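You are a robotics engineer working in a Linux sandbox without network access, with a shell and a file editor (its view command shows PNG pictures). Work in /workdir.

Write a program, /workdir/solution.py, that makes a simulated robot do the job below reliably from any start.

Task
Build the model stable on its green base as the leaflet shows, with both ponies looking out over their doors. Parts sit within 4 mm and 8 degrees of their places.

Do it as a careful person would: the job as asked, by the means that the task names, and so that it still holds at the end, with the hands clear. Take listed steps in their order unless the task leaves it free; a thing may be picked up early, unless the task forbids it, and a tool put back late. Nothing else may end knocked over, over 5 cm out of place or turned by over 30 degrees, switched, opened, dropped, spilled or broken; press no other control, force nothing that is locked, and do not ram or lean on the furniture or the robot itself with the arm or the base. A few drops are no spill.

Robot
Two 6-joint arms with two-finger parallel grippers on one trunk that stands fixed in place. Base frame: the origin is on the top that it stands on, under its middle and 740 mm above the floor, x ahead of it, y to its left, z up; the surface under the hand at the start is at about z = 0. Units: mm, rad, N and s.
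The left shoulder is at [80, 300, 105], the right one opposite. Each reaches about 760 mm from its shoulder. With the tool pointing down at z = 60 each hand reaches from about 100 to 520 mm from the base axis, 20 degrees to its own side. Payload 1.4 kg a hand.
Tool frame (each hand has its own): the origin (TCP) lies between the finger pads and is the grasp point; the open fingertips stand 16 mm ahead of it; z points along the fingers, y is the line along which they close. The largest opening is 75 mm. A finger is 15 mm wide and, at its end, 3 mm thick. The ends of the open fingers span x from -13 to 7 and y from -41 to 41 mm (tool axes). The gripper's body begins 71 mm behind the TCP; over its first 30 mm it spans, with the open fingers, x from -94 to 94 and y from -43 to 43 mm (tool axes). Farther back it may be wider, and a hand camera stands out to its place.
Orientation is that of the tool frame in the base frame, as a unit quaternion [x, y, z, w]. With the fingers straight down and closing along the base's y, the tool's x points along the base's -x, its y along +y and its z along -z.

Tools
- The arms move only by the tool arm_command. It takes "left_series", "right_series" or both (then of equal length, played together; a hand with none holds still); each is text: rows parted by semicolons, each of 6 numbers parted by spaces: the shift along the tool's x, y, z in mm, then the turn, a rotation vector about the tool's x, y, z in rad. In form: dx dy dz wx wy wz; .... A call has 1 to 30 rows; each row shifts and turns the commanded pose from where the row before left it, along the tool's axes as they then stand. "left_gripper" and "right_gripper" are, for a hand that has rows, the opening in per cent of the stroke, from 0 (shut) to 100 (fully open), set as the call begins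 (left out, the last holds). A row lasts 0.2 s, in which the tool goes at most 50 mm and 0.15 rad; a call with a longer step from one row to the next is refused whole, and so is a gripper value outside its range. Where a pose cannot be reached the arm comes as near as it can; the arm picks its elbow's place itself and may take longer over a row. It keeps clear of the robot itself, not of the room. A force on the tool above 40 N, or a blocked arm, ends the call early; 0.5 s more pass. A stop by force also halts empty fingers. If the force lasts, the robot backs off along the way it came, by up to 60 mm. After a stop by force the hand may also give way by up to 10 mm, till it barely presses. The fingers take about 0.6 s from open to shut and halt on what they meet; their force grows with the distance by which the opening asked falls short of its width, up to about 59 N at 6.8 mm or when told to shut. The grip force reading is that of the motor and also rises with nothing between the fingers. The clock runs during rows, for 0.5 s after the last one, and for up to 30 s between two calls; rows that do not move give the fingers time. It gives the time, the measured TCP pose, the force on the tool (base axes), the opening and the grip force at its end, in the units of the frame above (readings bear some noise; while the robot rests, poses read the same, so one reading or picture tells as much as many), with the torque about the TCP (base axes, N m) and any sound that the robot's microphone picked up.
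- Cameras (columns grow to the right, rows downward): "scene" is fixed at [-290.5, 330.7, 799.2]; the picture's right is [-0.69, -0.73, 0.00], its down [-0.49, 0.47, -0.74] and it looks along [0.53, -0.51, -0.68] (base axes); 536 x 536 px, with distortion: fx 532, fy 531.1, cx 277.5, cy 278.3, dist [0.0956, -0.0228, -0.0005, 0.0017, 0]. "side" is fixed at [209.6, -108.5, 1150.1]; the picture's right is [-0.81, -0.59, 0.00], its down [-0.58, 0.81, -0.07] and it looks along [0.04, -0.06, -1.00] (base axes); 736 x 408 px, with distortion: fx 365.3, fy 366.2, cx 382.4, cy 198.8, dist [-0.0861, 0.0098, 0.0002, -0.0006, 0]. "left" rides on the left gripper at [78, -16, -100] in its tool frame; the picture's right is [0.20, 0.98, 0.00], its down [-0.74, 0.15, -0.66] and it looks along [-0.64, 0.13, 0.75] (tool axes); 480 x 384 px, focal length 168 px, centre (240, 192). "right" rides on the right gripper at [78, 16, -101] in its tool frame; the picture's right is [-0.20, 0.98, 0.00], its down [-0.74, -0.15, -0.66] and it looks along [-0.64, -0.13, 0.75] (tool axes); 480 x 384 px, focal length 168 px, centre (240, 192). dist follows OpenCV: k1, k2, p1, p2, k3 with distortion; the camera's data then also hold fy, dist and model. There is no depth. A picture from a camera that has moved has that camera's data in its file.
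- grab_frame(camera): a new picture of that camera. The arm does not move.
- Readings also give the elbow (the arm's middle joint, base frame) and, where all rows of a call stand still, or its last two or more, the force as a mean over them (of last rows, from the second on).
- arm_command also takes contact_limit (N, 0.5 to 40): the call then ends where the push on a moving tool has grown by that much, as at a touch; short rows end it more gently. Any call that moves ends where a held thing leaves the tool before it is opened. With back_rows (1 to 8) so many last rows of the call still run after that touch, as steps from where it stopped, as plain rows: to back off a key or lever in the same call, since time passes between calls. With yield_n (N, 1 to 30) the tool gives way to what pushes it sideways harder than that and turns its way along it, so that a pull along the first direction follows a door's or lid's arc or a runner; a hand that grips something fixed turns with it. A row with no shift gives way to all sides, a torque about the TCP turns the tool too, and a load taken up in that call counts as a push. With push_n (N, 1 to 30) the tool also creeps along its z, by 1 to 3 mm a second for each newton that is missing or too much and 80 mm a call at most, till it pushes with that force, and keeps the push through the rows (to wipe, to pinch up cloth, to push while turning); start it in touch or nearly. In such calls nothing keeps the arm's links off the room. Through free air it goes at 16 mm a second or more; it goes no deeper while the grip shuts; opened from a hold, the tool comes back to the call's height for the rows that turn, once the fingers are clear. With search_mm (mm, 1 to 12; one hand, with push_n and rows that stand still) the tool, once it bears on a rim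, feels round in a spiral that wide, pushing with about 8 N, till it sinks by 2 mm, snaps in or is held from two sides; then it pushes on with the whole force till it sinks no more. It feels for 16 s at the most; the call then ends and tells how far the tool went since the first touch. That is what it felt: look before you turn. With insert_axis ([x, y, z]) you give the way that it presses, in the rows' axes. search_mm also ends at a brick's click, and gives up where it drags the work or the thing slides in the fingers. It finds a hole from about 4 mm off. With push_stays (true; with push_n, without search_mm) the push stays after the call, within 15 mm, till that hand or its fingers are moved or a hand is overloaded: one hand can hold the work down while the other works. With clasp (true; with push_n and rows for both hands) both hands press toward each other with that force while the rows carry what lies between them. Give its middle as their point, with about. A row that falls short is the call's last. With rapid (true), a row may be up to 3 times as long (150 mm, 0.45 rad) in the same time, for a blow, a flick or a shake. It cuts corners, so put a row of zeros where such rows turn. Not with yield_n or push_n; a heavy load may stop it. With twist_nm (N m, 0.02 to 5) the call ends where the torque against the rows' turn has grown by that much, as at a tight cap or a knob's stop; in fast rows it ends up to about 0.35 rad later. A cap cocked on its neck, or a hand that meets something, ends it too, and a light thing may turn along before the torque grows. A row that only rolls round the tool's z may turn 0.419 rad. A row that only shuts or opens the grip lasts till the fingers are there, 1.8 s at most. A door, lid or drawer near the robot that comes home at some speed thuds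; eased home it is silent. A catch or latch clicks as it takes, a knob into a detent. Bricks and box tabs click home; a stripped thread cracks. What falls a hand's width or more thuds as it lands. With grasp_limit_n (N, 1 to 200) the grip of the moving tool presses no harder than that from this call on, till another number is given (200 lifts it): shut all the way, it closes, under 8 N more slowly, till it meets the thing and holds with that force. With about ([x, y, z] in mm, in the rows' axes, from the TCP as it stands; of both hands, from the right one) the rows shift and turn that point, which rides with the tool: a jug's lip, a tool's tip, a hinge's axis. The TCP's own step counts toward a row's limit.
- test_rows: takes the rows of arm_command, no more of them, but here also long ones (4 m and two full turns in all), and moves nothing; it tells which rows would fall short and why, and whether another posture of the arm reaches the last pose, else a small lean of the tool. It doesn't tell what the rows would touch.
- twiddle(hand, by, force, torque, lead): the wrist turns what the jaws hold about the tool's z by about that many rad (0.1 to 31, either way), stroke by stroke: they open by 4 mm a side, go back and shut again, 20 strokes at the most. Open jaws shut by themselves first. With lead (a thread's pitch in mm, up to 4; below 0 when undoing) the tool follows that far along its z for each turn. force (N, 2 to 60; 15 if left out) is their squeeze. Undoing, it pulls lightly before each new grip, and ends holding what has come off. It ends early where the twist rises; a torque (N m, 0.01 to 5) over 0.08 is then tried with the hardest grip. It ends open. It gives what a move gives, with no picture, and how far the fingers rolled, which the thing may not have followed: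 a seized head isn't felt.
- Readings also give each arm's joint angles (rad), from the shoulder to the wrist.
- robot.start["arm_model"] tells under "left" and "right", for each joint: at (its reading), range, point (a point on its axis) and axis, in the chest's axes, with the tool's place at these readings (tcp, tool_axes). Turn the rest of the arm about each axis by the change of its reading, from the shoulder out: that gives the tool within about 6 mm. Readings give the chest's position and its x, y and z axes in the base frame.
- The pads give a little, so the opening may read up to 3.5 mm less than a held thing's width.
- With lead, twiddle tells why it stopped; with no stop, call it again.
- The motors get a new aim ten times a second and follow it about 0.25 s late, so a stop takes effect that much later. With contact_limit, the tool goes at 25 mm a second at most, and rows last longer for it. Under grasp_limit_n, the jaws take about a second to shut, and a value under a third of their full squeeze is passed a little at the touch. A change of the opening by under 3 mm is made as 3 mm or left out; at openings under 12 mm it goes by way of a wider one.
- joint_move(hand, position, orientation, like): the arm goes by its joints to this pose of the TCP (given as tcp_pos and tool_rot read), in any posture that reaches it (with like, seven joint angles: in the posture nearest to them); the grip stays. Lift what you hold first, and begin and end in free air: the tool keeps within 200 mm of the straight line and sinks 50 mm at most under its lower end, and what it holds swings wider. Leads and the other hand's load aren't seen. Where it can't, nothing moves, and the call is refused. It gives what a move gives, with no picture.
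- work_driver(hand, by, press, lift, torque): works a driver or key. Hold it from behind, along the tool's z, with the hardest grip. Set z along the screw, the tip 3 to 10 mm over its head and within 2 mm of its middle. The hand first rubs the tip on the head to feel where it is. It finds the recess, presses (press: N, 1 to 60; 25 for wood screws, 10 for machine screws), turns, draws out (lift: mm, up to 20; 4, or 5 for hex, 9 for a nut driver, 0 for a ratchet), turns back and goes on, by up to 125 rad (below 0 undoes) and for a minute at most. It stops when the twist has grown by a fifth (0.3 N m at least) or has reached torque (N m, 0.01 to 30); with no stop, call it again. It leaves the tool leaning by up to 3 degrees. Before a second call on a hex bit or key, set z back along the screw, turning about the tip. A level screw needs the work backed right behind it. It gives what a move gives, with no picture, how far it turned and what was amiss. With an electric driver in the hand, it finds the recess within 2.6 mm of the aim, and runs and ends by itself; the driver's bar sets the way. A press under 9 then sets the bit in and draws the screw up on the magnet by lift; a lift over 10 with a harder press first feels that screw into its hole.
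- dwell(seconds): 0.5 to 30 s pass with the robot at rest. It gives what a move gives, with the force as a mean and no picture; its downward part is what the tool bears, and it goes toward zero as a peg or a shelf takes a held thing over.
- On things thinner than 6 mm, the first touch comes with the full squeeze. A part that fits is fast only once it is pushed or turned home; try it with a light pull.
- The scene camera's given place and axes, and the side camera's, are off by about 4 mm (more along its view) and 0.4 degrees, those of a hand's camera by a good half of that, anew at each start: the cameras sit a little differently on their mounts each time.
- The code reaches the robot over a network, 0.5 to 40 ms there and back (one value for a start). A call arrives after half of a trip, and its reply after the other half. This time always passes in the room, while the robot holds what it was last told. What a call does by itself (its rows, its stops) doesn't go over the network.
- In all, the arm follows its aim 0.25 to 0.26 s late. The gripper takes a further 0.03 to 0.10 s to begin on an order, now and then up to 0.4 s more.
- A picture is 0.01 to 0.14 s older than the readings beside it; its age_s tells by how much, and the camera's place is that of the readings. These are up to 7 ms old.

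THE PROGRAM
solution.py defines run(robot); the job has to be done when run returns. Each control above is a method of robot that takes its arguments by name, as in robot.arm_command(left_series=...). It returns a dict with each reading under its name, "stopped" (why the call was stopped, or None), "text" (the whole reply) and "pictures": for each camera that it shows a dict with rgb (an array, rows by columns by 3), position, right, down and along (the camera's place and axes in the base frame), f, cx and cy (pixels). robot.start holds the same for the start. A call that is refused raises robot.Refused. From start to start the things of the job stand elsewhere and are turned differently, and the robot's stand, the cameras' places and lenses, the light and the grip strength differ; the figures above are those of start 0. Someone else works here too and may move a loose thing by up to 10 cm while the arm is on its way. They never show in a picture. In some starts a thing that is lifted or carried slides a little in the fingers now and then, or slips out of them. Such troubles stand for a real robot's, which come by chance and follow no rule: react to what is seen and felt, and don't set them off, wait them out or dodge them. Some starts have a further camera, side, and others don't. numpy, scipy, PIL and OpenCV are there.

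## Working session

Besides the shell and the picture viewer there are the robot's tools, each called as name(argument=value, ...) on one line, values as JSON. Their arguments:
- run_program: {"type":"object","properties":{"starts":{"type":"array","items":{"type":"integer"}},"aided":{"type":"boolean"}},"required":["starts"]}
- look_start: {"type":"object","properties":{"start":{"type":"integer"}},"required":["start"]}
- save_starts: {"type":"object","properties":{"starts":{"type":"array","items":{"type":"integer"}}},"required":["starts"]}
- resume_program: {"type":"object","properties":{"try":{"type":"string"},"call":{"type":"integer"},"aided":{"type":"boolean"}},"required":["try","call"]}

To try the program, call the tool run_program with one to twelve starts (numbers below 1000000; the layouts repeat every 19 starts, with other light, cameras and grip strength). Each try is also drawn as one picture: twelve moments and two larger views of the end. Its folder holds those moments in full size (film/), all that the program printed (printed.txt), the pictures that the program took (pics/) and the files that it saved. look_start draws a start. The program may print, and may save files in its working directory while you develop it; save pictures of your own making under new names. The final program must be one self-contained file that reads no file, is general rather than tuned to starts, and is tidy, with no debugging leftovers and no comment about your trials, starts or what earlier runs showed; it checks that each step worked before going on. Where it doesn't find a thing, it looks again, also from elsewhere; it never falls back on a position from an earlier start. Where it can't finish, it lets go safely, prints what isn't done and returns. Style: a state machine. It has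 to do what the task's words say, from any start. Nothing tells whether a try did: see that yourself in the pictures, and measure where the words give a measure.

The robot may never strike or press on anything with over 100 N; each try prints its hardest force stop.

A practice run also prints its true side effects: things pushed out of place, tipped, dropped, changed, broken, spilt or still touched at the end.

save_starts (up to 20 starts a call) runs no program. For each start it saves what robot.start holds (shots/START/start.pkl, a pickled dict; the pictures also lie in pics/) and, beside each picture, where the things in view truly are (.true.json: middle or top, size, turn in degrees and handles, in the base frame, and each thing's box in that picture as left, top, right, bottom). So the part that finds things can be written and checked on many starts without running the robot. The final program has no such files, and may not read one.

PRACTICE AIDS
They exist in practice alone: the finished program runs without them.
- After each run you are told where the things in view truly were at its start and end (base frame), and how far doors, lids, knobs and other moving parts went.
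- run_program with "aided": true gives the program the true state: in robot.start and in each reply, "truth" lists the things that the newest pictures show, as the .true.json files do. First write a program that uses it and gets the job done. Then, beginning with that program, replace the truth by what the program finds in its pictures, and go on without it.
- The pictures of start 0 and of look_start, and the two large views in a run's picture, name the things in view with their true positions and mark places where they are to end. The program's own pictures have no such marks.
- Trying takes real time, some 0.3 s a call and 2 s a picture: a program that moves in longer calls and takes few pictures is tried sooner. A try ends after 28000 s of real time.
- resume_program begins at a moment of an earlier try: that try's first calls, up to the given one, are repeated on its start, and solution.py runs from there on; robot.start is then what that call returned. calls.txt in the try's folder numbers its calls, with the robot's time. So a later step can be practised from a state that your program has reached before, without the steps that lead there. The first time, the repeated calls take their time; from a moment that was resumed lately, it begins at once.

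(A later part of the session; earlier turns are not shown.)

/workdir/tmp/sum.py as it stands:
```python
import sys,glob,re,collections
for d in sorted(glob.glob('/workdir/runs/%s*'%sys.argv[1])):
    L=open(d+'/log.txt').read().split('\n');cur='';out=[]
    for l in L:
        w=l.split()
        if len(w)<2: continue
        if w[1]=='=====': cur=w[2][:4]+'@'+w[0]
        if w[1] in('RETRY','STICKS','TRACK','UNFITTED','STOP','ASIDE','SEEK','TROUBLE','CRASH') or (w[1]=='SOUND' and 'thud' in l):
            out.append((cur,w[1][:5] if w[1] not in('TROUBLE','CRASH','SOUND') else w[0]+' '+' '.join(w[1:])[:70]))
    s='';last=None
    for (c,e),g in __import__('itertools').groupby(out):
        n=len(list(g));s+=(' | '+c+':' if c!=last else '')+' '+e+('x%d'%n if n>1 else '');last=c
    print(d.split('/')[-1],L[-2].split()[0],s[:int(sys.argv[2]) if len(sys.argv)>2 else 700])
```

run_program(starts=[230,232,234,235,237,241,242,244,245,246,252,254], aided=true)

```text
start 230: the program ran to its end; ended at 1402 s after 812 calls; force stops 0; side effects: none; picture: runs/034_start230/film.png
truly, at the start (base frame, mm): stable base middle [320.0, 210.0, 8.0], turned -176.0 degrees; grooved post middle [436.0, 710.0, 64.0], turned -94.0 degrees; grooved post middle [433.0, 662.0, 64.0], turned -94.0 degrees; grooved post middle [429.0, 614.0, 64.0], turned -94.0 degrees; grooved post middle [425.0, 566.0, 64.0], turned -94.0 degrees; grooved post middle [422.0, 518.0, 64.0], turned -94.0 degrees; grooved post middle [418.0, 471.0, 64.0], turned -94.0 degrees; red wall middle [212.0, 676.0, 55.0], turned 12.0 degrees; red wall middle [221.0, 638.0, 55.0], turned 12.0 degrees; red wall middle [229.0, 599.0, 55.0], turned 12.0 degrees; red wall middle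 [237.0, 561.0, 55.0], turned 12.0 degrees; stall divider middle [245.0, 523.0, 55.0], turned 12.0 degrees; green half door middle [253.0, 485.0, 33.0], turned 12.0 degrees; green half door middle [261.0, 447.0, 33.0], turned 12.0 degrees; brown pony middle [119.0, -109.0, 39.0], turned -122.0 degrees; grey pony middle [112.0, 44.0, 39.0], turned 35.0 degrees
truly, at the end (base frame, mm): stable base middle [317.0, 227.0, 8.0], turned -156.0 degrees; grooved post middle [204.0, 209.0, 63.0], turned -156.0 degrees; grooved post middle [305.0, 254.0, 63.0], turned -156.0 degrees; grooved post middle [249.0, 109.0, 63.0], turned 114.0 degrees; grooved post middle [349.0, 153.0, 63.0], turned 114.0 degrees; grooved post middle [406.0, 298.0, 63.0], turned -156.0 degrees; grooved post middle [450.0, 198.0, 63.0], turned -156.0 degrees; red wall middle [227.0, 159.0, 66.0], turned -66.0 degrees; red wall middle [299.0, 131.0, 66.0], turned 24.0 degrees; red wall middle [400.0, 176.0, 66.0], turned 24.0 degrees; red wall middle [428.0, 247.0, 66.0], turned -66.0 degrees; stall divider middle [327.0, 204.0, 66.0], turned -67.0 degrees; green half door middle [254.0, 232.0, 44.0], turned 24.0 degrees; green half door middle [355.0, 276.0, 44.0], turned 23.0 degrees; brown pony middle [375.0, 231.0, 51.0], turned 114.0 degrees; grey pony middle [274.0, 186.0, 51.0], turned 114.0 degrees
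The stable is built.

start 232: the program ran to its end; ended at 1358 s after 744 calls; force stops 0; side effects: none; picture: runs/034_start232/film.png
truly, at the start (base frame, mm): stable base middle [282.0, -316.0, 8.0], turned 13.0 degrees; grooved post middle [377.0, 129.0, 64.0], turned -91.0 degrees; grooved post middle [376.0, 81.0, 64.0], turned -91.0 degrees; grooved post middle [375.0, 33.0, 64.0], turned -91.0 degrees; grooved post middle [375.0, -15.0, 64.0], turned -91.0 degrees; grooved post middle [374.0, -63.0, 64.0], turned -91.0 degrees; grooved post middle [373.0, -111.0, 64.0], turned -91.0 degrees; red wall middle [176.0, 81.0, 55.0], turned 22.0 degrees; red wall middle [190.0, 45.0, 55.0], turned 22.0 degrees; red wall middle [205.0, 9.0, 55.0], turned 22.0 degrees; red wall middle [220.0, -27.0, 55.0], turned 22.0 degrees; stall divider middle [234.0, -63.0, 55.0], turned 22.0 degrees; green half door middle [249.0, -99.0, 33.0], turned 22.0 degrees; green half door middle [264.0, -135.0, 33.0], turned 22.0 degrees; brown pony middle [128.0, -533.0, 39.0], turned -57.0 degrees; grey pony middle [189.0, -669.0, 39.0], turned -105.0 degrees
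truly, at the end (base frame, mm): stable base middle [342.0, -341.0, 8.0], turned 40.0 degrees; grooved post middle [206.0, -351.0, 63.0], turned -140.0 degrees; grooved post middle [290.0, -280.0, 63.0], turned -140.0 degrees; grooved post middle [276.0, -435.0, 63.0], turned 130.0 degrees; grooved post middle [361.0, -364.0, 63.0], turned 130.0 degrees; grooved post middle [375.0, -209.0, 63.0], turned -140.0 degrees; grooved post middle [445.0, -294.0, 63.0], turned -140.0 degrees; red wall middle [249.0, -315.0, 66.0], turned 41.0 degrees; red wall middle [241.0, -392.0, 66.0], turned -50.0 degrees; red wall middle [333.0, -244.0, 66.0], turned 40.0 degrees; red wall middle [410.0, -252.0, 66.0], turned -50.0 degrees; stall divider middle [325.0, -322.0, 66.0], turned -50.0 degrees; green half door middle [319.0, -400.0, 44.0], turned 40.0 degrees; green half door middle [404.0, -329.0, 44.0], turned 40.0 degrees; brown pony middle [287.0, -361.0, 51.0], turned -50.0 degrees; grey pony middle [372.0, -291.0, 51.0], turned -50.0 degrees
Not in place: roof, vane (no hand can bring the roof to its place).

start 234: the program did not end by itself; ended at 61 s after 33 calls; force stops 0; side effects: none; picture: runs/034_start234/film.png
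truly, at the start (base frame, mm): stable base middle [291.0, -253.0, 8.0], turned -89.0 degrees; grooved post middle [407.0, 237.0, 64.0], turned -80.0 degrees; grooved post middle [415.0, 189.0, 64.0], turned -80.0 degrees; grooved post middle [423.0, 142.0, 64.0], turned -80.0 degrees; grooved post middle [431.0, 95.0, 64.0], turned -80.0 degrees; grooved post middle [439.0, 47.0, 64.0], turned -80.0 degrees; grooved post middle [447.0, 0.0, 64.0], turned -80.0 degrees; red wall middle [260.0, 180.0, 55.0], turned -3.0 degrees; red wall middle [258.0, 141.0, 55.0], turned -3.0 degrees; red wall middle [255.0, 102.0, 55.0], turned -3.0 degrees; red wall middle [253.0, 63.0, 55.0], turned -3.0 degrees; stall divider middle [251.0, 24.0, 55.0], turned -3.0 degrees; green half door middle [249.0, -15.0, 33.0], turned -3.0 degrees; green half door middle [246.0, -54.0, 33.0], turned -3.0 degrees; brown pony middle [190.0, -448.0, 39.0], turned -78.0 degrees; grey pony middle [301.0, -583.0, 39.0], turned 142.0 degrees
truly, at the end (base frame, mm): stable base middle [291.0, -253.0, 8.0], turned -89.0 degrees; grooved post middle [407.0, 237.0, 64.0], turned -80.0 degrees; grooved post middle [415.0, 189.0, 64.0], turned -80.0 degrees; grooved post middle [423.0, 142.0, 64.0], turned -80.0 degrees; grooved post middle [431.0, 95.0, 64.0], turned -80.0 degrees; grooved post middle [439.0, 47.0, 64.0], turned -80.0 degrees; grooved post middle [447.0, 0.0, 64.0], turned -80.0 degrees; red wall middle [260.0, 180.0, 55.0], turned -3.0 degrees; red wall middle [258.0, 141.0, 55.0], turned -3.0 degrees; red wall middle [255.0, 102.0, 55.0], turned -3.0 degrees; red wall middle [253.0, 63.0, 55.0], turned -3.0 degrees; stall divider middle [251.0, 24.0, 55.0], turned -3.0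 degrees; green half door middle [249.0, -15.0, 33.0], turned -3.0 degrees; green half door middle [246.0, -54.0, 33.0], turned -3.0 degrees; brown pony middle [190.0, -448.0, 39.0], turned -78.0 degrees; grey pony middle [301.0, -583.0, 39.0], turned 142.0 degrees

start 235: the program ran to its end; ended at 1168 s after 566 calls; force stops 0; side effects: none; picture: runs/034_start235/film.png
truly, at the start (base frame, mm): stable base middle [412.0, -298.0, 8.0], turned -92.0 degrees; grooved post middle [370.0, 211.0, 64.0], turned -94.0 degrees; grooved post middle [367.0, 164.0, 64.0], turned -94.0 degrees; grooved post middle [363.0, 116.0, 64.0], turned -94.0 degrees; grooved post middle [360.0, 68.0, 64.0], turned -94.0 degrees; grooved post middle [356.0, 20.0, 64.0], turned -94.0 degrees; grooved post middle [352.0, -28.0, 64.0], turned -94.0 degrees; red wall middle [140.0, 69.0, 55.0], turned 23.0 degrees; red wall middle [155.0, 33.0, 55.0], turned 23.0 degrees; red wall middle [170.0, -3.0, 55.0], turned 23.0 degrees; red wall middle [185.0, -39.0, 55.0], turned 23.0 degrees; stall divider middle [200.0, -75.0, 55.0], turned 23.0 degrees; green half door middle [215.0, -111.0, 33.0], turned 23.0 degrees; green half door middle [230.0, -147.0, 33.0], turned 23.0 degrees; brown pony middle [249.0, -415.0, 39.0], turned -117.0 degrees; grey pony middle [217.0, -259.0, 39.0], turned -43.0 degrees
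truly, at the end (base frame, mm): stable base middle [412.0, -298.0, 8.0], turned -92.0 degrees; grooved post middle [382.0, -297.0, 63.0], turned 178.0 degrees; grooved post middle [378.0, -407.0, 63.0], turned 178.0 degrees; grooved post middle [386.0, -187.0, 63.0], turned 178.0 degrees; grooved post middle [492.0, -301.0, 63.0], turned 178.0 degrees; grooved post middle [488.0, -411.0, 63.0], turned 179.0 degrees; grooved post middle [496.0, -191.0, 63.0], turned 178.0 degrees; red wall middle [140.0, 69.0, 55.0], turned 23.0 degrees; red wall middle [155.0, 33.0, 55.0], turned 23.0 degrees; red wall middle [170.0, -3.0, 55.0], turned 23.0 degrees; red wall middle [185.0, -39.0, 55.0], turned 23.0 degrees; stall divider middle [437.0, -300.0, 66.0], turned -2.0 degrees; green half door middle [215.0, -111.0, 33.0], turned 23.0 degrees; green half door middle [230.0, -147.0, 33.0], turned 23.0 degrees; brown pony middle [433.0, -244.0, 51.0], turned 178.0 degrees; grey pony middle [430.0, -354.0, 51.0], turned 178.0 degrees
Not in place: wall, wall, wall, wall, door, door, roof, vane (no hand can bring the wall to its place).

start 237: the program ran to its end; ended at 1517 s after 837 calls; force stops 0; side effects: none; picture: runs/034_start237/film.png
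truly, at the start (base frame, mm): stable base middle [321.0, -255.0, 8.0], turned 178.0 degrees; grooved post middle [363.0, 157.0, 64.0], turned -66.0 degrees; grooved post middle [382.0, 113.0, 64.0], turned -66.0 degrees; grooved post middle [402.0, 69.0, 64.0], turned -66.0 degrees; grooved post middle [422.0, 25.0, 64.0], turned -66.0 degrees; grooved post middle [442.0, -18.0, 64.0], turned -66.0 degrees; grooved post middle [461.0, -62.0, 64.0], turned -66.0 degrees; red wall middle [138.0, 128.0, 55.0], turned 12.0 degrees; red wall middle [146.0, 90.0, 55.0], turned 12.0 degrees; red wall middle [154.0, 52.0, 55.0], turned 12.0 degrees; red wall middle [162.0, 14.0, 55.0], turned 12.0 degrees; stall divider middle [170.0, -25.0, 55.0], turned 12.0 degrees; green half door middle [178.0, -63.0, 33.0], turned 12.0 degrees; green half door middle [186.0, -101.0, 33.0], turned 12.0 degrees; brown pony middle [150.0, -437.0, 39.0], turned 101.0 degrees; grey pony middle [225.0, -553.0, 39.0], turned -62.0 degrees
truly, at the end (base frame, mm): stable base middle [294.0, -271.0, 8.0], turned -134.0 degrees; grooved post middle [197.0, -329.0, 63.0], turned -134.0 degrees; grooved post middle [273.0, -250.0, 63.0], turned -44.0 degrees; grooved post middle [277.0, -406.0, 63.0], turned -134.0 degrees; grooved post middle [352.0, -326.0, 63.0], turned -44.0 degrees; grooved post middle [349.0, -171.0, 63.0], turned -44.0 degrees; grooved post middle [429.0, -247.0, 63.0], turned -44.0 degrees; red wall middle [237.0, -368.0, 66.0], turned -43.0 degrees; red wall middle [314.0, -365.0, 66.0], turned 47.0 degrees; red wall middle [391.0, -287.0, 66.0], turned 46.0 degrees; red wall middle [389.0, -209.0, 66.0], turned -44.0 degrees; stall divider middle [313.0, -288.0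, 66.0], turned -44.0 degrees; green half door middle [235.0, -290.0, 44.0], turned 46.0 degrees; green half door middle [311.0, -210.0, 44.0], turned 46.0 degrees; brown pony middle [347.0, -245.0, 51.0], turned 136.0 degrees; grey pony middle [271.0, -325.0, 51.0], turned 136.0 degrees
The stable is built.

start 241: the program ran to its end; ended at 1553 s after 874 calls; force stops 0; side effects: none; picture: runs/034_start241/film.png
truly, at the start (base frame, mm): stable base middle [314.0, -250.0, 8.0], turned -98.0 degrees; grooved post middle [445.0, 211.0, 64.0], turned -93.0 degrees; grooved post middle [442.0, 163.0, 64.0], turned -93.0 degrees; grooved post middle [439.0, 115.0, 64.0], turned -93.0 degrees; grooved post middle [436.0, 68.0, 64.0], turned -93.0 degrees; grooved post middle [434.0, 20.0, 64.0], turned -93.0 degrees; grooved post middle [431.0, -28.0, 64.0], turned -93.0 degrees; red wall middle [290.0, 162.0, 55.0], turned 1.0 degrees; red wall middle [291.0, 123.0, 55.0], turned 1.0 degrees; red wall middle [292.0, 84.0, 55.0], turned 1.0 degrees; red wall middle [293.0, 45.0, 55.0], turned 1.0 degrees; stall divider middle [294.0, 6.0, 55.0], turned 1.0 degrees; green half door middle [294.0, -33.0, 33.0], turned 1.0 degrees; green half door middle [295.0, -72.0, 33.0], turned 1.0 degrees; brown pony middle [291.0, -513.0, 39.0], turned -81.0 degrees; grey pony middle [109.0, -469.0, 39.0], turned -79.0 degrees
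truly, at the end (base frame, mm): stable base middle [343.0, -283.0, 8.0], turned -135.0 degrees; grooved post middle [243.0, -339.0, 63.0], turned 135.0 degrees; grooved post middle [322.0, -261.0, 63.0], turned 135.0 degrees; grooved post middle [321.0, -417.0, 63.0], turned -135.0 degrees; grooved post middle [399.0, -339.0, 63.0], turned -135.0 degrees; grooved post middle [400.0, -184.0, 63.0], turned -135.0 degrees; grooved post middle [477.0, -262.0, 63.0], turned -135.0 degrees; red wall middle [283.0, -378.0, 66.0], turned -45.0 degrees; red wall middle [360.0, -378.0, 66.0], turned 45.0 degrees; red wall middle [438.0, -300.0, 66.0], turned 45.0 degrees; red wall middle [438.0, -222.0, 66.0], turned -45.0 degrees; stall divider middle [360.0, -300.0, 66.0], turned -46.0 degrees; green half door middle [284.0, -300.0, 44.0], turned 45.0 degrees; green half door middle [360.0, -223.0, 44.0], turned 45.0 degrees; brown pony middle [396.0, -258.0, 51.0], turned 135.0 degrees; grey pony middle [318.0, -336.0, 51.0], turned 135.0 degrees
The stable is built.

start 242: the program ran to its end; ended at 1133 s after 531 calls; force stops 0; side effects: none; picture: runs/034_start242/film.png
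truly, at the start (base frame, mm): stable base middle [349.0, 221.0, 8.0], turned -170.0 degrees; grooved post middle [402.0, 660.0, 64.0], turned -88.0 degrees; grooved post middle [404.0, 612.0, 64.0], turned -88.0 degrees; grooved post middle [406.0, 564.0, 64.0], turned -88.0 degrees; grooved post middle [407.0, 516.0, 64.0], turned -88.0 degrees; grooved post middle [409.0, 468.0, 64.0], turned -88.0 degrees; grooved post middle [411.0, 429.0, 64.0], turned -88.0 degrees; red wall middle [206.0, 686.0, 55.0], turned 22.0 degrees; red wall middle [221.0, 650.0, 55.0], turned 22.0 degrees; red wall middle [235.0, 614.0, 55.0], turned 22.0 degrees; red wall middle [250.0, 578.0, 55.0], turned 22.0 degrees; stall divider middle [264.0, 541.0, 55.0], turned 22.0 degrees; green half door middle [279.0, 505.0, 33.0], turned 22.0 degrees; green half door middle [293.0, 469.0, 33.0], turned 22.0 degrees; brown pony middle [173.0, -130.0, 39.0], turned 126.0 degrees; grey pony middle [158.0, -22.0, 39.0], turned -179.0 degrees
truly, at the end (base frame, mm): stable base middle [314.0, 188.0, 8.0], turned -163.0 degrees; grooved post middle [418.0, 607.0, 64.0], turned -89.0 degrees; grooved post middle [304.0, 216.0, 63.0], turned -163.0 degrees; grooved post middle [232.0, 79.0, 63.0], turned 106.0 degrees; grooved post middle [337.0, 112.0, 63.0], turned 106.0 degrees; grooved post middle [410.0, 249.0, 63.0], turned -163.0 degrees; grooved post middle [443.0, 145.0, 63.0], turned 107.0 degrees; red wall middle [206.0, 686.0, 55.0], turned 22.0 degrees; red wall middle [221.0, 650.0, 55.0], turned 22.0 degrees; red wall middle [235.0, 614.0, 55.0], turned 22.0 degrees; red wall middle [250.0, 578.0, 55.0], turned 22.0 degrees; stall divider middle [264.0, 541.0, 55.0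], turned 22.0 degrees; green half door middle [279.0, 505.0, 33.0], turned 22.0 degrees; green half door middle [293.0, 469.0, 33.0], turned 22.0 degrees; brown pony middle [372.0, 185.0, 51.0], turned 107.0 degrees; grey pony middle [267.0, 153.0, 51.0], turned 107.0 degrees
Not in place: post, divider, wall, wall, wall, wall, door, door, roof, vane (not found: post rack).

start 244: the program ran to its end; ended at 1500 s after 835 calls; force stops 0; side effects: none; picture: runs/034_start244/film.png
truly, at the start (base frame, mm): stable base middle [353.0, -239.0, 8.0], turned -180.0 degrees; grooved post middle [397.0, 190.0, 64.0], turned -81.0 degrees; grooved post middle [404.0, 142.0, 64.0], turned -81.0 degrees; grooved post middle [412.0, 95.0, 64.0], turned -81.0 degrees; grooved post middle [420.0, 48.0, 64.0], turned -81.0 degrees; grooved post middle [428.0, 0.0, 64.0], turned -81.0 degrees; grooved post middle [436.0, -47.0, 64.0], turned -81.0 degrees; red wall middle [280.0, 156.0, 55.0], turned -9.0 degrees; red wall middle [274.0, 118.0, 55.0], turned -9.0 degrees; red wall middle [268.0, 79.0, 55.0], turned -9.0 degrees; red wall middle [262.0, 41.0, 55.0], turned -9.0 degrees; stall divider middle [256.0, 2.0, 55.0], turned -9.0 degrees; green half door middle [250.0, -37.0, 33.0], turned -9.0 degrees; green half door middle [244.0, -75.0, 33.0], turned -9.0 degrees; brown pony middle [221.0, -482.0, 39.0], turned -89.0 degrees; grey pony middle [162.0, -343.0, 39.0], turned 91.0 degrees
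truly, at the end (base frame, mm): stable base middle [349.0, -289.0, 8.0], turned -135.0 degrees; grooved post middle [249.0, -345.0, 63.0], turned 135.0 degrees; grooved post middle [328.0, -267.0, 63.0], turned 135.0 degrees; grooved post middle [327.0, -423.0, 63.0], turned -136.0 degrees; grooved post middle [405.0, -345.0, 63.0], turned -135.0 degrees; grooved post middle [406.0, -190.0, 63.0], turned -135.0 degrees; grooved post middle [483.0, -268.0, 63.0], turned -136.0 degrees; red wall middle [288.0, -384.0, 66.0], turned -45.0 degrees; red wall middle [366.0, -384.0, 66.0], turned 45.0 degrees; red wall middle [444.0, -306.0, 66.0], turned 45.0 degrees; red wall middle [445.0, -229.0, 66.0], turned -45.0 degrees; stall divider middle [366.0, -306.0, 66.0], turned -45.0 degrees; green half door middle [289.0, -306.0, 44.0], turned 45.0 degrees; green half door middle [367.0, -228.0, 44.0], turned 45.0 degrees; brown pony middle [401.0, -264.0, 51.0], turned 135.0 degrees; grey pony middle [323.0, -341.0, 51.0], turned 135.0 degrees
The stable is built.

start 245: the program ran to its end; ended at 1514 s after 885 calls; force stops 0; side effects: none; picture: runs/034_start245/film.png
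truly, at the start (base frame, mm): stable base middle [309.0, 169.0, 8.0], turned -170.0 degrees; grooved post middle [405.0, 681.0, 64.0], turned -84.0 degrees; grooved post middle [410.0, 633.0, 64.0], turned -84.0 degrees; grooved post middle [415.0, 585.0, 64.0], turned -84.0 degrees; grooved post middle [420.0, 537.0, 64.0], turned -84.0 degrees; grooved post middle [425.0, 490.0, 64.0], turned -84.0 degrees; grooved post middle [430.0, 442.0, 64.0], turned -84.0 degrees; red wall middle [163.0, 624.0, 55.0], turned 17.0 degrees; red wall middle [174.0, 587.0, 55.0], turned 17.0 degrees; red wall middle [186.0, 549.0, 55.0], turned 17.0 degrees; red wall middle [197.0, 512.0, 55.0], turned 17.0 degrees; stall divider middle [208.0, 475.0, 55.0], turned 17.0 degrees; green half door middle [220.0, 437.0, 33.0], turned 17.0 degrees; green half door middle [231.0, 400.0, 33.0], turned 17.0 degrees; brown pony middle [170.0, -11.0, 39.0], turned -12.0 degrees; grey pony middle [102.0, 85.0, 39.0], turned -83.0 degrees
truly, at the end (base frame, mm): stable base middle [309.0, 169.0, 8.0], turned -169.0 degrees; grooved post middle [195.0, 178.0, 63.0], turned -79.0 degrees; grooved post middle [303.0, 198.0, 63.0], turned -170.0 degrees; grooved post middle [215.0, 70.0, 63.0], turned 101.0 degrees; grooved post middle [323.0, 90.0, 63.0], turned 101.0 degrees; grooved post middle [412.0, 218.0, 63.0], turned -170.0 degrees; grooved post middle [431.0, 110.0, 63.0], turned -169.0 degrees; red wall middle [205.0, 123.0, 66.0], turned -79.0 degrees; red wall middle [269.0, 80.0, 66.0], turned 11.0 degrees; red wall middle [377.0, 100.0, 66.0], turned 10.0 degrees; red wall middle [421.0, 163.0, 66.0], turned -79.0 degrees; stall divider middle [313.0, 143.0, 66.0],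 turned -80.0 degrees; green half door middle [249.0, 188.0, 44.0], turned 10.0 degrees; green half door middle [357.0, 208.0, 44.0], turned 10.0 degrees; brown pony middle [367.0, 159.0, 51.0], turned 101.0 degrees; grey pony middle [259.0, 139.0, 51.0], turned 101.0 degrees
The stable is built.

start 246: the program ran to its end; ended at 1502 s after 847 calls; force stops 0; side effects: none; picture: runs/034_start246/film.png
truly, at the start (base frame, mm): stable base middle [292.0, 186.0, 8.0], turned 179.0 degrees; grooved post middle [313.0, 700.0, 64.0], turned -80.0 degrees; grooved post middle [322.0, 653.0, 64.0], turned -80.0 degrees; grooved post middle [330.0, 606.0, 64.0], turned -80.0 degrees; grooved post middle [339.0, 559.0, 64.0], turned -80.0 degrees; grooved post middle [348.0, 511.0, 64.0], turned -80.0 degrees; grooved post middle [356.0, 464.0, 64.0], turned -80.0 degrees; red wall middle [97.0, 632.0, 55.0], turned 21.0 degrees; red wall middle [111.0, 596.0, 55.0], turned 21.0 degrees; red wall middle [125.0, 559.0, 55.0], turned 21.0 degrees; red wall middle [139.0, 523.0, 55.0], turned 21.0 degrees; stall divider middle [152.0, 486.0, 55.0], turned 21.0 degrees; green half door middle [166.0, 450.0, 33.0], turned 21.0 degrees; green half door middle [180.0, 413.0, 33.0], turned 21.0 degrees; brown pony middle [138.0, -6.0, 39.0], turned 146.0 degrees; grey pony middle [140.0, -212.0, 39.0], turned -120.0 degrees
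truly, at the end (base frame, mm): stable base middle [285.0, 179.0, 8.0], turned -171.0 degrees; grooved post middle [188.0, 83.0, 63.0], turned 98.0 degrees; grooved post middle [297.0, 100.0, 63.0], turned 98.0 degrees; grooved post middle [389.0, 225.0, 63.0], turned -171.0 degrees; grooved post middle [406.0, 117.0, 63.0], turned -171.0 degrees; red wall middle [180.0, 137.0, 66.0], turned -82.0 degrees; red wall middle [243.0, 92.0, 66.0], turned 9.0 degrees; red wall middle [351.0, 109.0, 66.0], turned 9.0 degrees; red wall middle [397.0, 171.0, 66.0], turned -81.0 degrees; green half door middle [227.0, 201.0, 44.0], turned 8.0 degrees; green half door middle [334.0, 217.0, 44.0], turned 9.0 degrees; brown pony middle [342.0, 168.0, 51.0], turned 99.0 degrees; grey pony middle [234.0, 151.0, 51.0], turned 99.0 degrees; toy trough middle [220.0, 242.0, 22.0], turned 8.0 degrees; stable roof middle [287.0, 154.0, 151.0], turned -171.0 degrees; weather vane middle [288.0, 154.0, 207.0], turned -171.0 degrees
The stable is built.

start 252: the program ran to its end; ended at 1648 s after 918 calls; force stops 0; side effects: none; picture: runs/034_start252/film.png
truly, at the start (base frame, mm): stable base middle [269.0, 246.0, 8.0], turned -89.0 degrees; grooved post middle [487.0, 667.0, 64.0], turned -104.0 degrees; grooved post middle [475.0, 621.0, 64.0], turned -104.0 degrees; grooved post middle [463.0, 574.0, 64.0], turned -104.0 degrees; grooved post middle [451.0, 528.0, 64.0], turned -104.0 degrees; grooved post middle [439.0, 481.0, 64.0], turned -104.0 degrees; grooved post middle [427.0, 435.0, 64.0], turned -104.0 degrees; red wall middle [159.0, 683.0, 55.0], turned 32.0 degrees; red wall middle [180.0, 650.0, 55.0], turned 32.0 degrees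; red wall middle [201.0, 617.0, 55.0], turned 32.0 degrees; red wall middle [222.0, 584.0, 55.0], turned 32.0 degrees; stall divider middle [243.0, 551.0, 55.0], turned 32.0 degrees; green half door middle [264.0, 518.0, 33.0], turned 32.0 degrees; green half door middle [285.0, 486.0, 33.0], turned 32.0 degrees; brown pony middle [163.0, 67.0, 39.0], turned 176.0 degrees; grey pony middle [342.0, 3.0, 39.0], turned -166.0 degrees
truly, at the end (base frame, mm): stable base middle [301.0, 226.0, 8.0], turned -58.0 degrees; grooved post middle [216.0, 303.0, 63.0], turned 122.0 degrees; grooved post middle [275.0, 210.0, 63.0], turned 122.0 degrees; grooved post middle [310.0, 362.0, 63.0], turned -147.0 degrees; grooved post middle [369.0, 269.0, 63.0], turned -148.0 degrees; grooved post middle [334.0, 117.0, 63.0], turned 122.0 degrees; grooved post middle [428.0, 176.0, 63.0], turned -147.0 degrees; red wall middle [264.0, 333.0, 66.0], turned 32.0 degrees; red wall middle [340.0, 315.0, 66.0], turned -58.0 degrees; red wall middle [398.0, 222.0, 66.0], turned -58.0 degrees; red wall middle [382.0, 147.0, 66.0], turned 33.0 degrees; stall divider middle [323.0, 240.0, 66.0], turned 32.0 degrees; green half door middle [247.0, 256.0, 44.0], turned -58.0 degrees; green half door middle [306.0, 163.0, 44.0], turned -58.0 degrees; brown pony middle [288.0, 284.0, 51.0], turned -148.0 degrees; grey pony middle [348.0, 191.0, 51.0], turned -148.0 degrees
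The stable is built.

start 254: the program ran to its end; ended at 1549 s after 838 calls; force stops 0; side effects: none; picture: runs/034_start254/film.png
truly, at the start (base frame, mm): stable base middle [412.0, -298.0, 8.0], turned -92.0 degrees; grooved post middle [370.0, 211.0, 64.0], turned -94.0 degrees; grooved post middle [367.0, 164.0, 64.0], turned -94.0 degrees; grooved post middle [363.0, 116.0, 64.0], turned -94.0 degrees; grooved post middle [360.0, 68.0, 64.0], turned -94.0 degrees; grooved post middle [356.0, 20.0, 64.0], turned -94.0 degrees; grooved post middle [352.0, -28.0, 64.0], turned -94.0 degrees; red wall middle [140.0, 69.0, 55.0], turned 23.0 degrees; red wall middle [155.0, 33.0, 55.0], turned 23.0 degrees; red wall middle [170.0, -3.0, 55.0], turned 23.0 degrees; red wall middle [185.0, -39.0, 55.0], turned 23.0 degrees; stall divider middle [200.0, -75.0, 55.0], turned 23.0 degrees; green half door middle [215.0, -111.0, 33.0], turned 23.0 degrees; green half door middle [230.0, -147.0, 33.0], turned 23.0 degrees; brown pony middle [249.0, -415.0, 39.0], turned -117.0 degrees; grey pony middle [217.0, -259.0, 39.0], turned -43.0 degrees
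truly, at the end (base frame, mm): stable base middle [370.0, -263.0, 8.0], turned -118.0 degrees; grooved post middle [291.0, -346.0, 63.0], turned 152.0 degrees; grooved post middle [343.0, -249.0, 63.0], turned -118.0 degrees; grooved post middle [389.0, -398.0, 63.0], turned 152.0 degrees; grooved post middle [395.0, -152.0, 63.0], turned -118.0 degrees; grooved post middle [440.0, -301.0, 63.0], turned 152.0 degrees; grooved post middle [492.0, -204.0, 63.0], turned 152.0 degrees; red wall middle [340.0, -372.0, 66.0], turned -28.0 degrees; red wall middle [414.0, -349.0, 66.0], turned 62.0 degrees; red wall middle [443.0, -178.0, 66.0], turned -28.0 degrees; red wall middle [466.0, -252.0, 66.0], turned 62.0 degrees; stall divider middle [392.0, -275.0, 66.0], turned -29.0 degrees; green half door middle [317.0, -298.0, 44.0], turned 62.0 degrees; green half door middle [369.0, -200.0, 44.0], turned 62.0 degrees; brown pony middle [413.0, -224.0, 51.0], turned 152.0 degrees; grey pony middle [362.0, -321.0, 51.0], turned 152.0 degrees
The stable is built.
```

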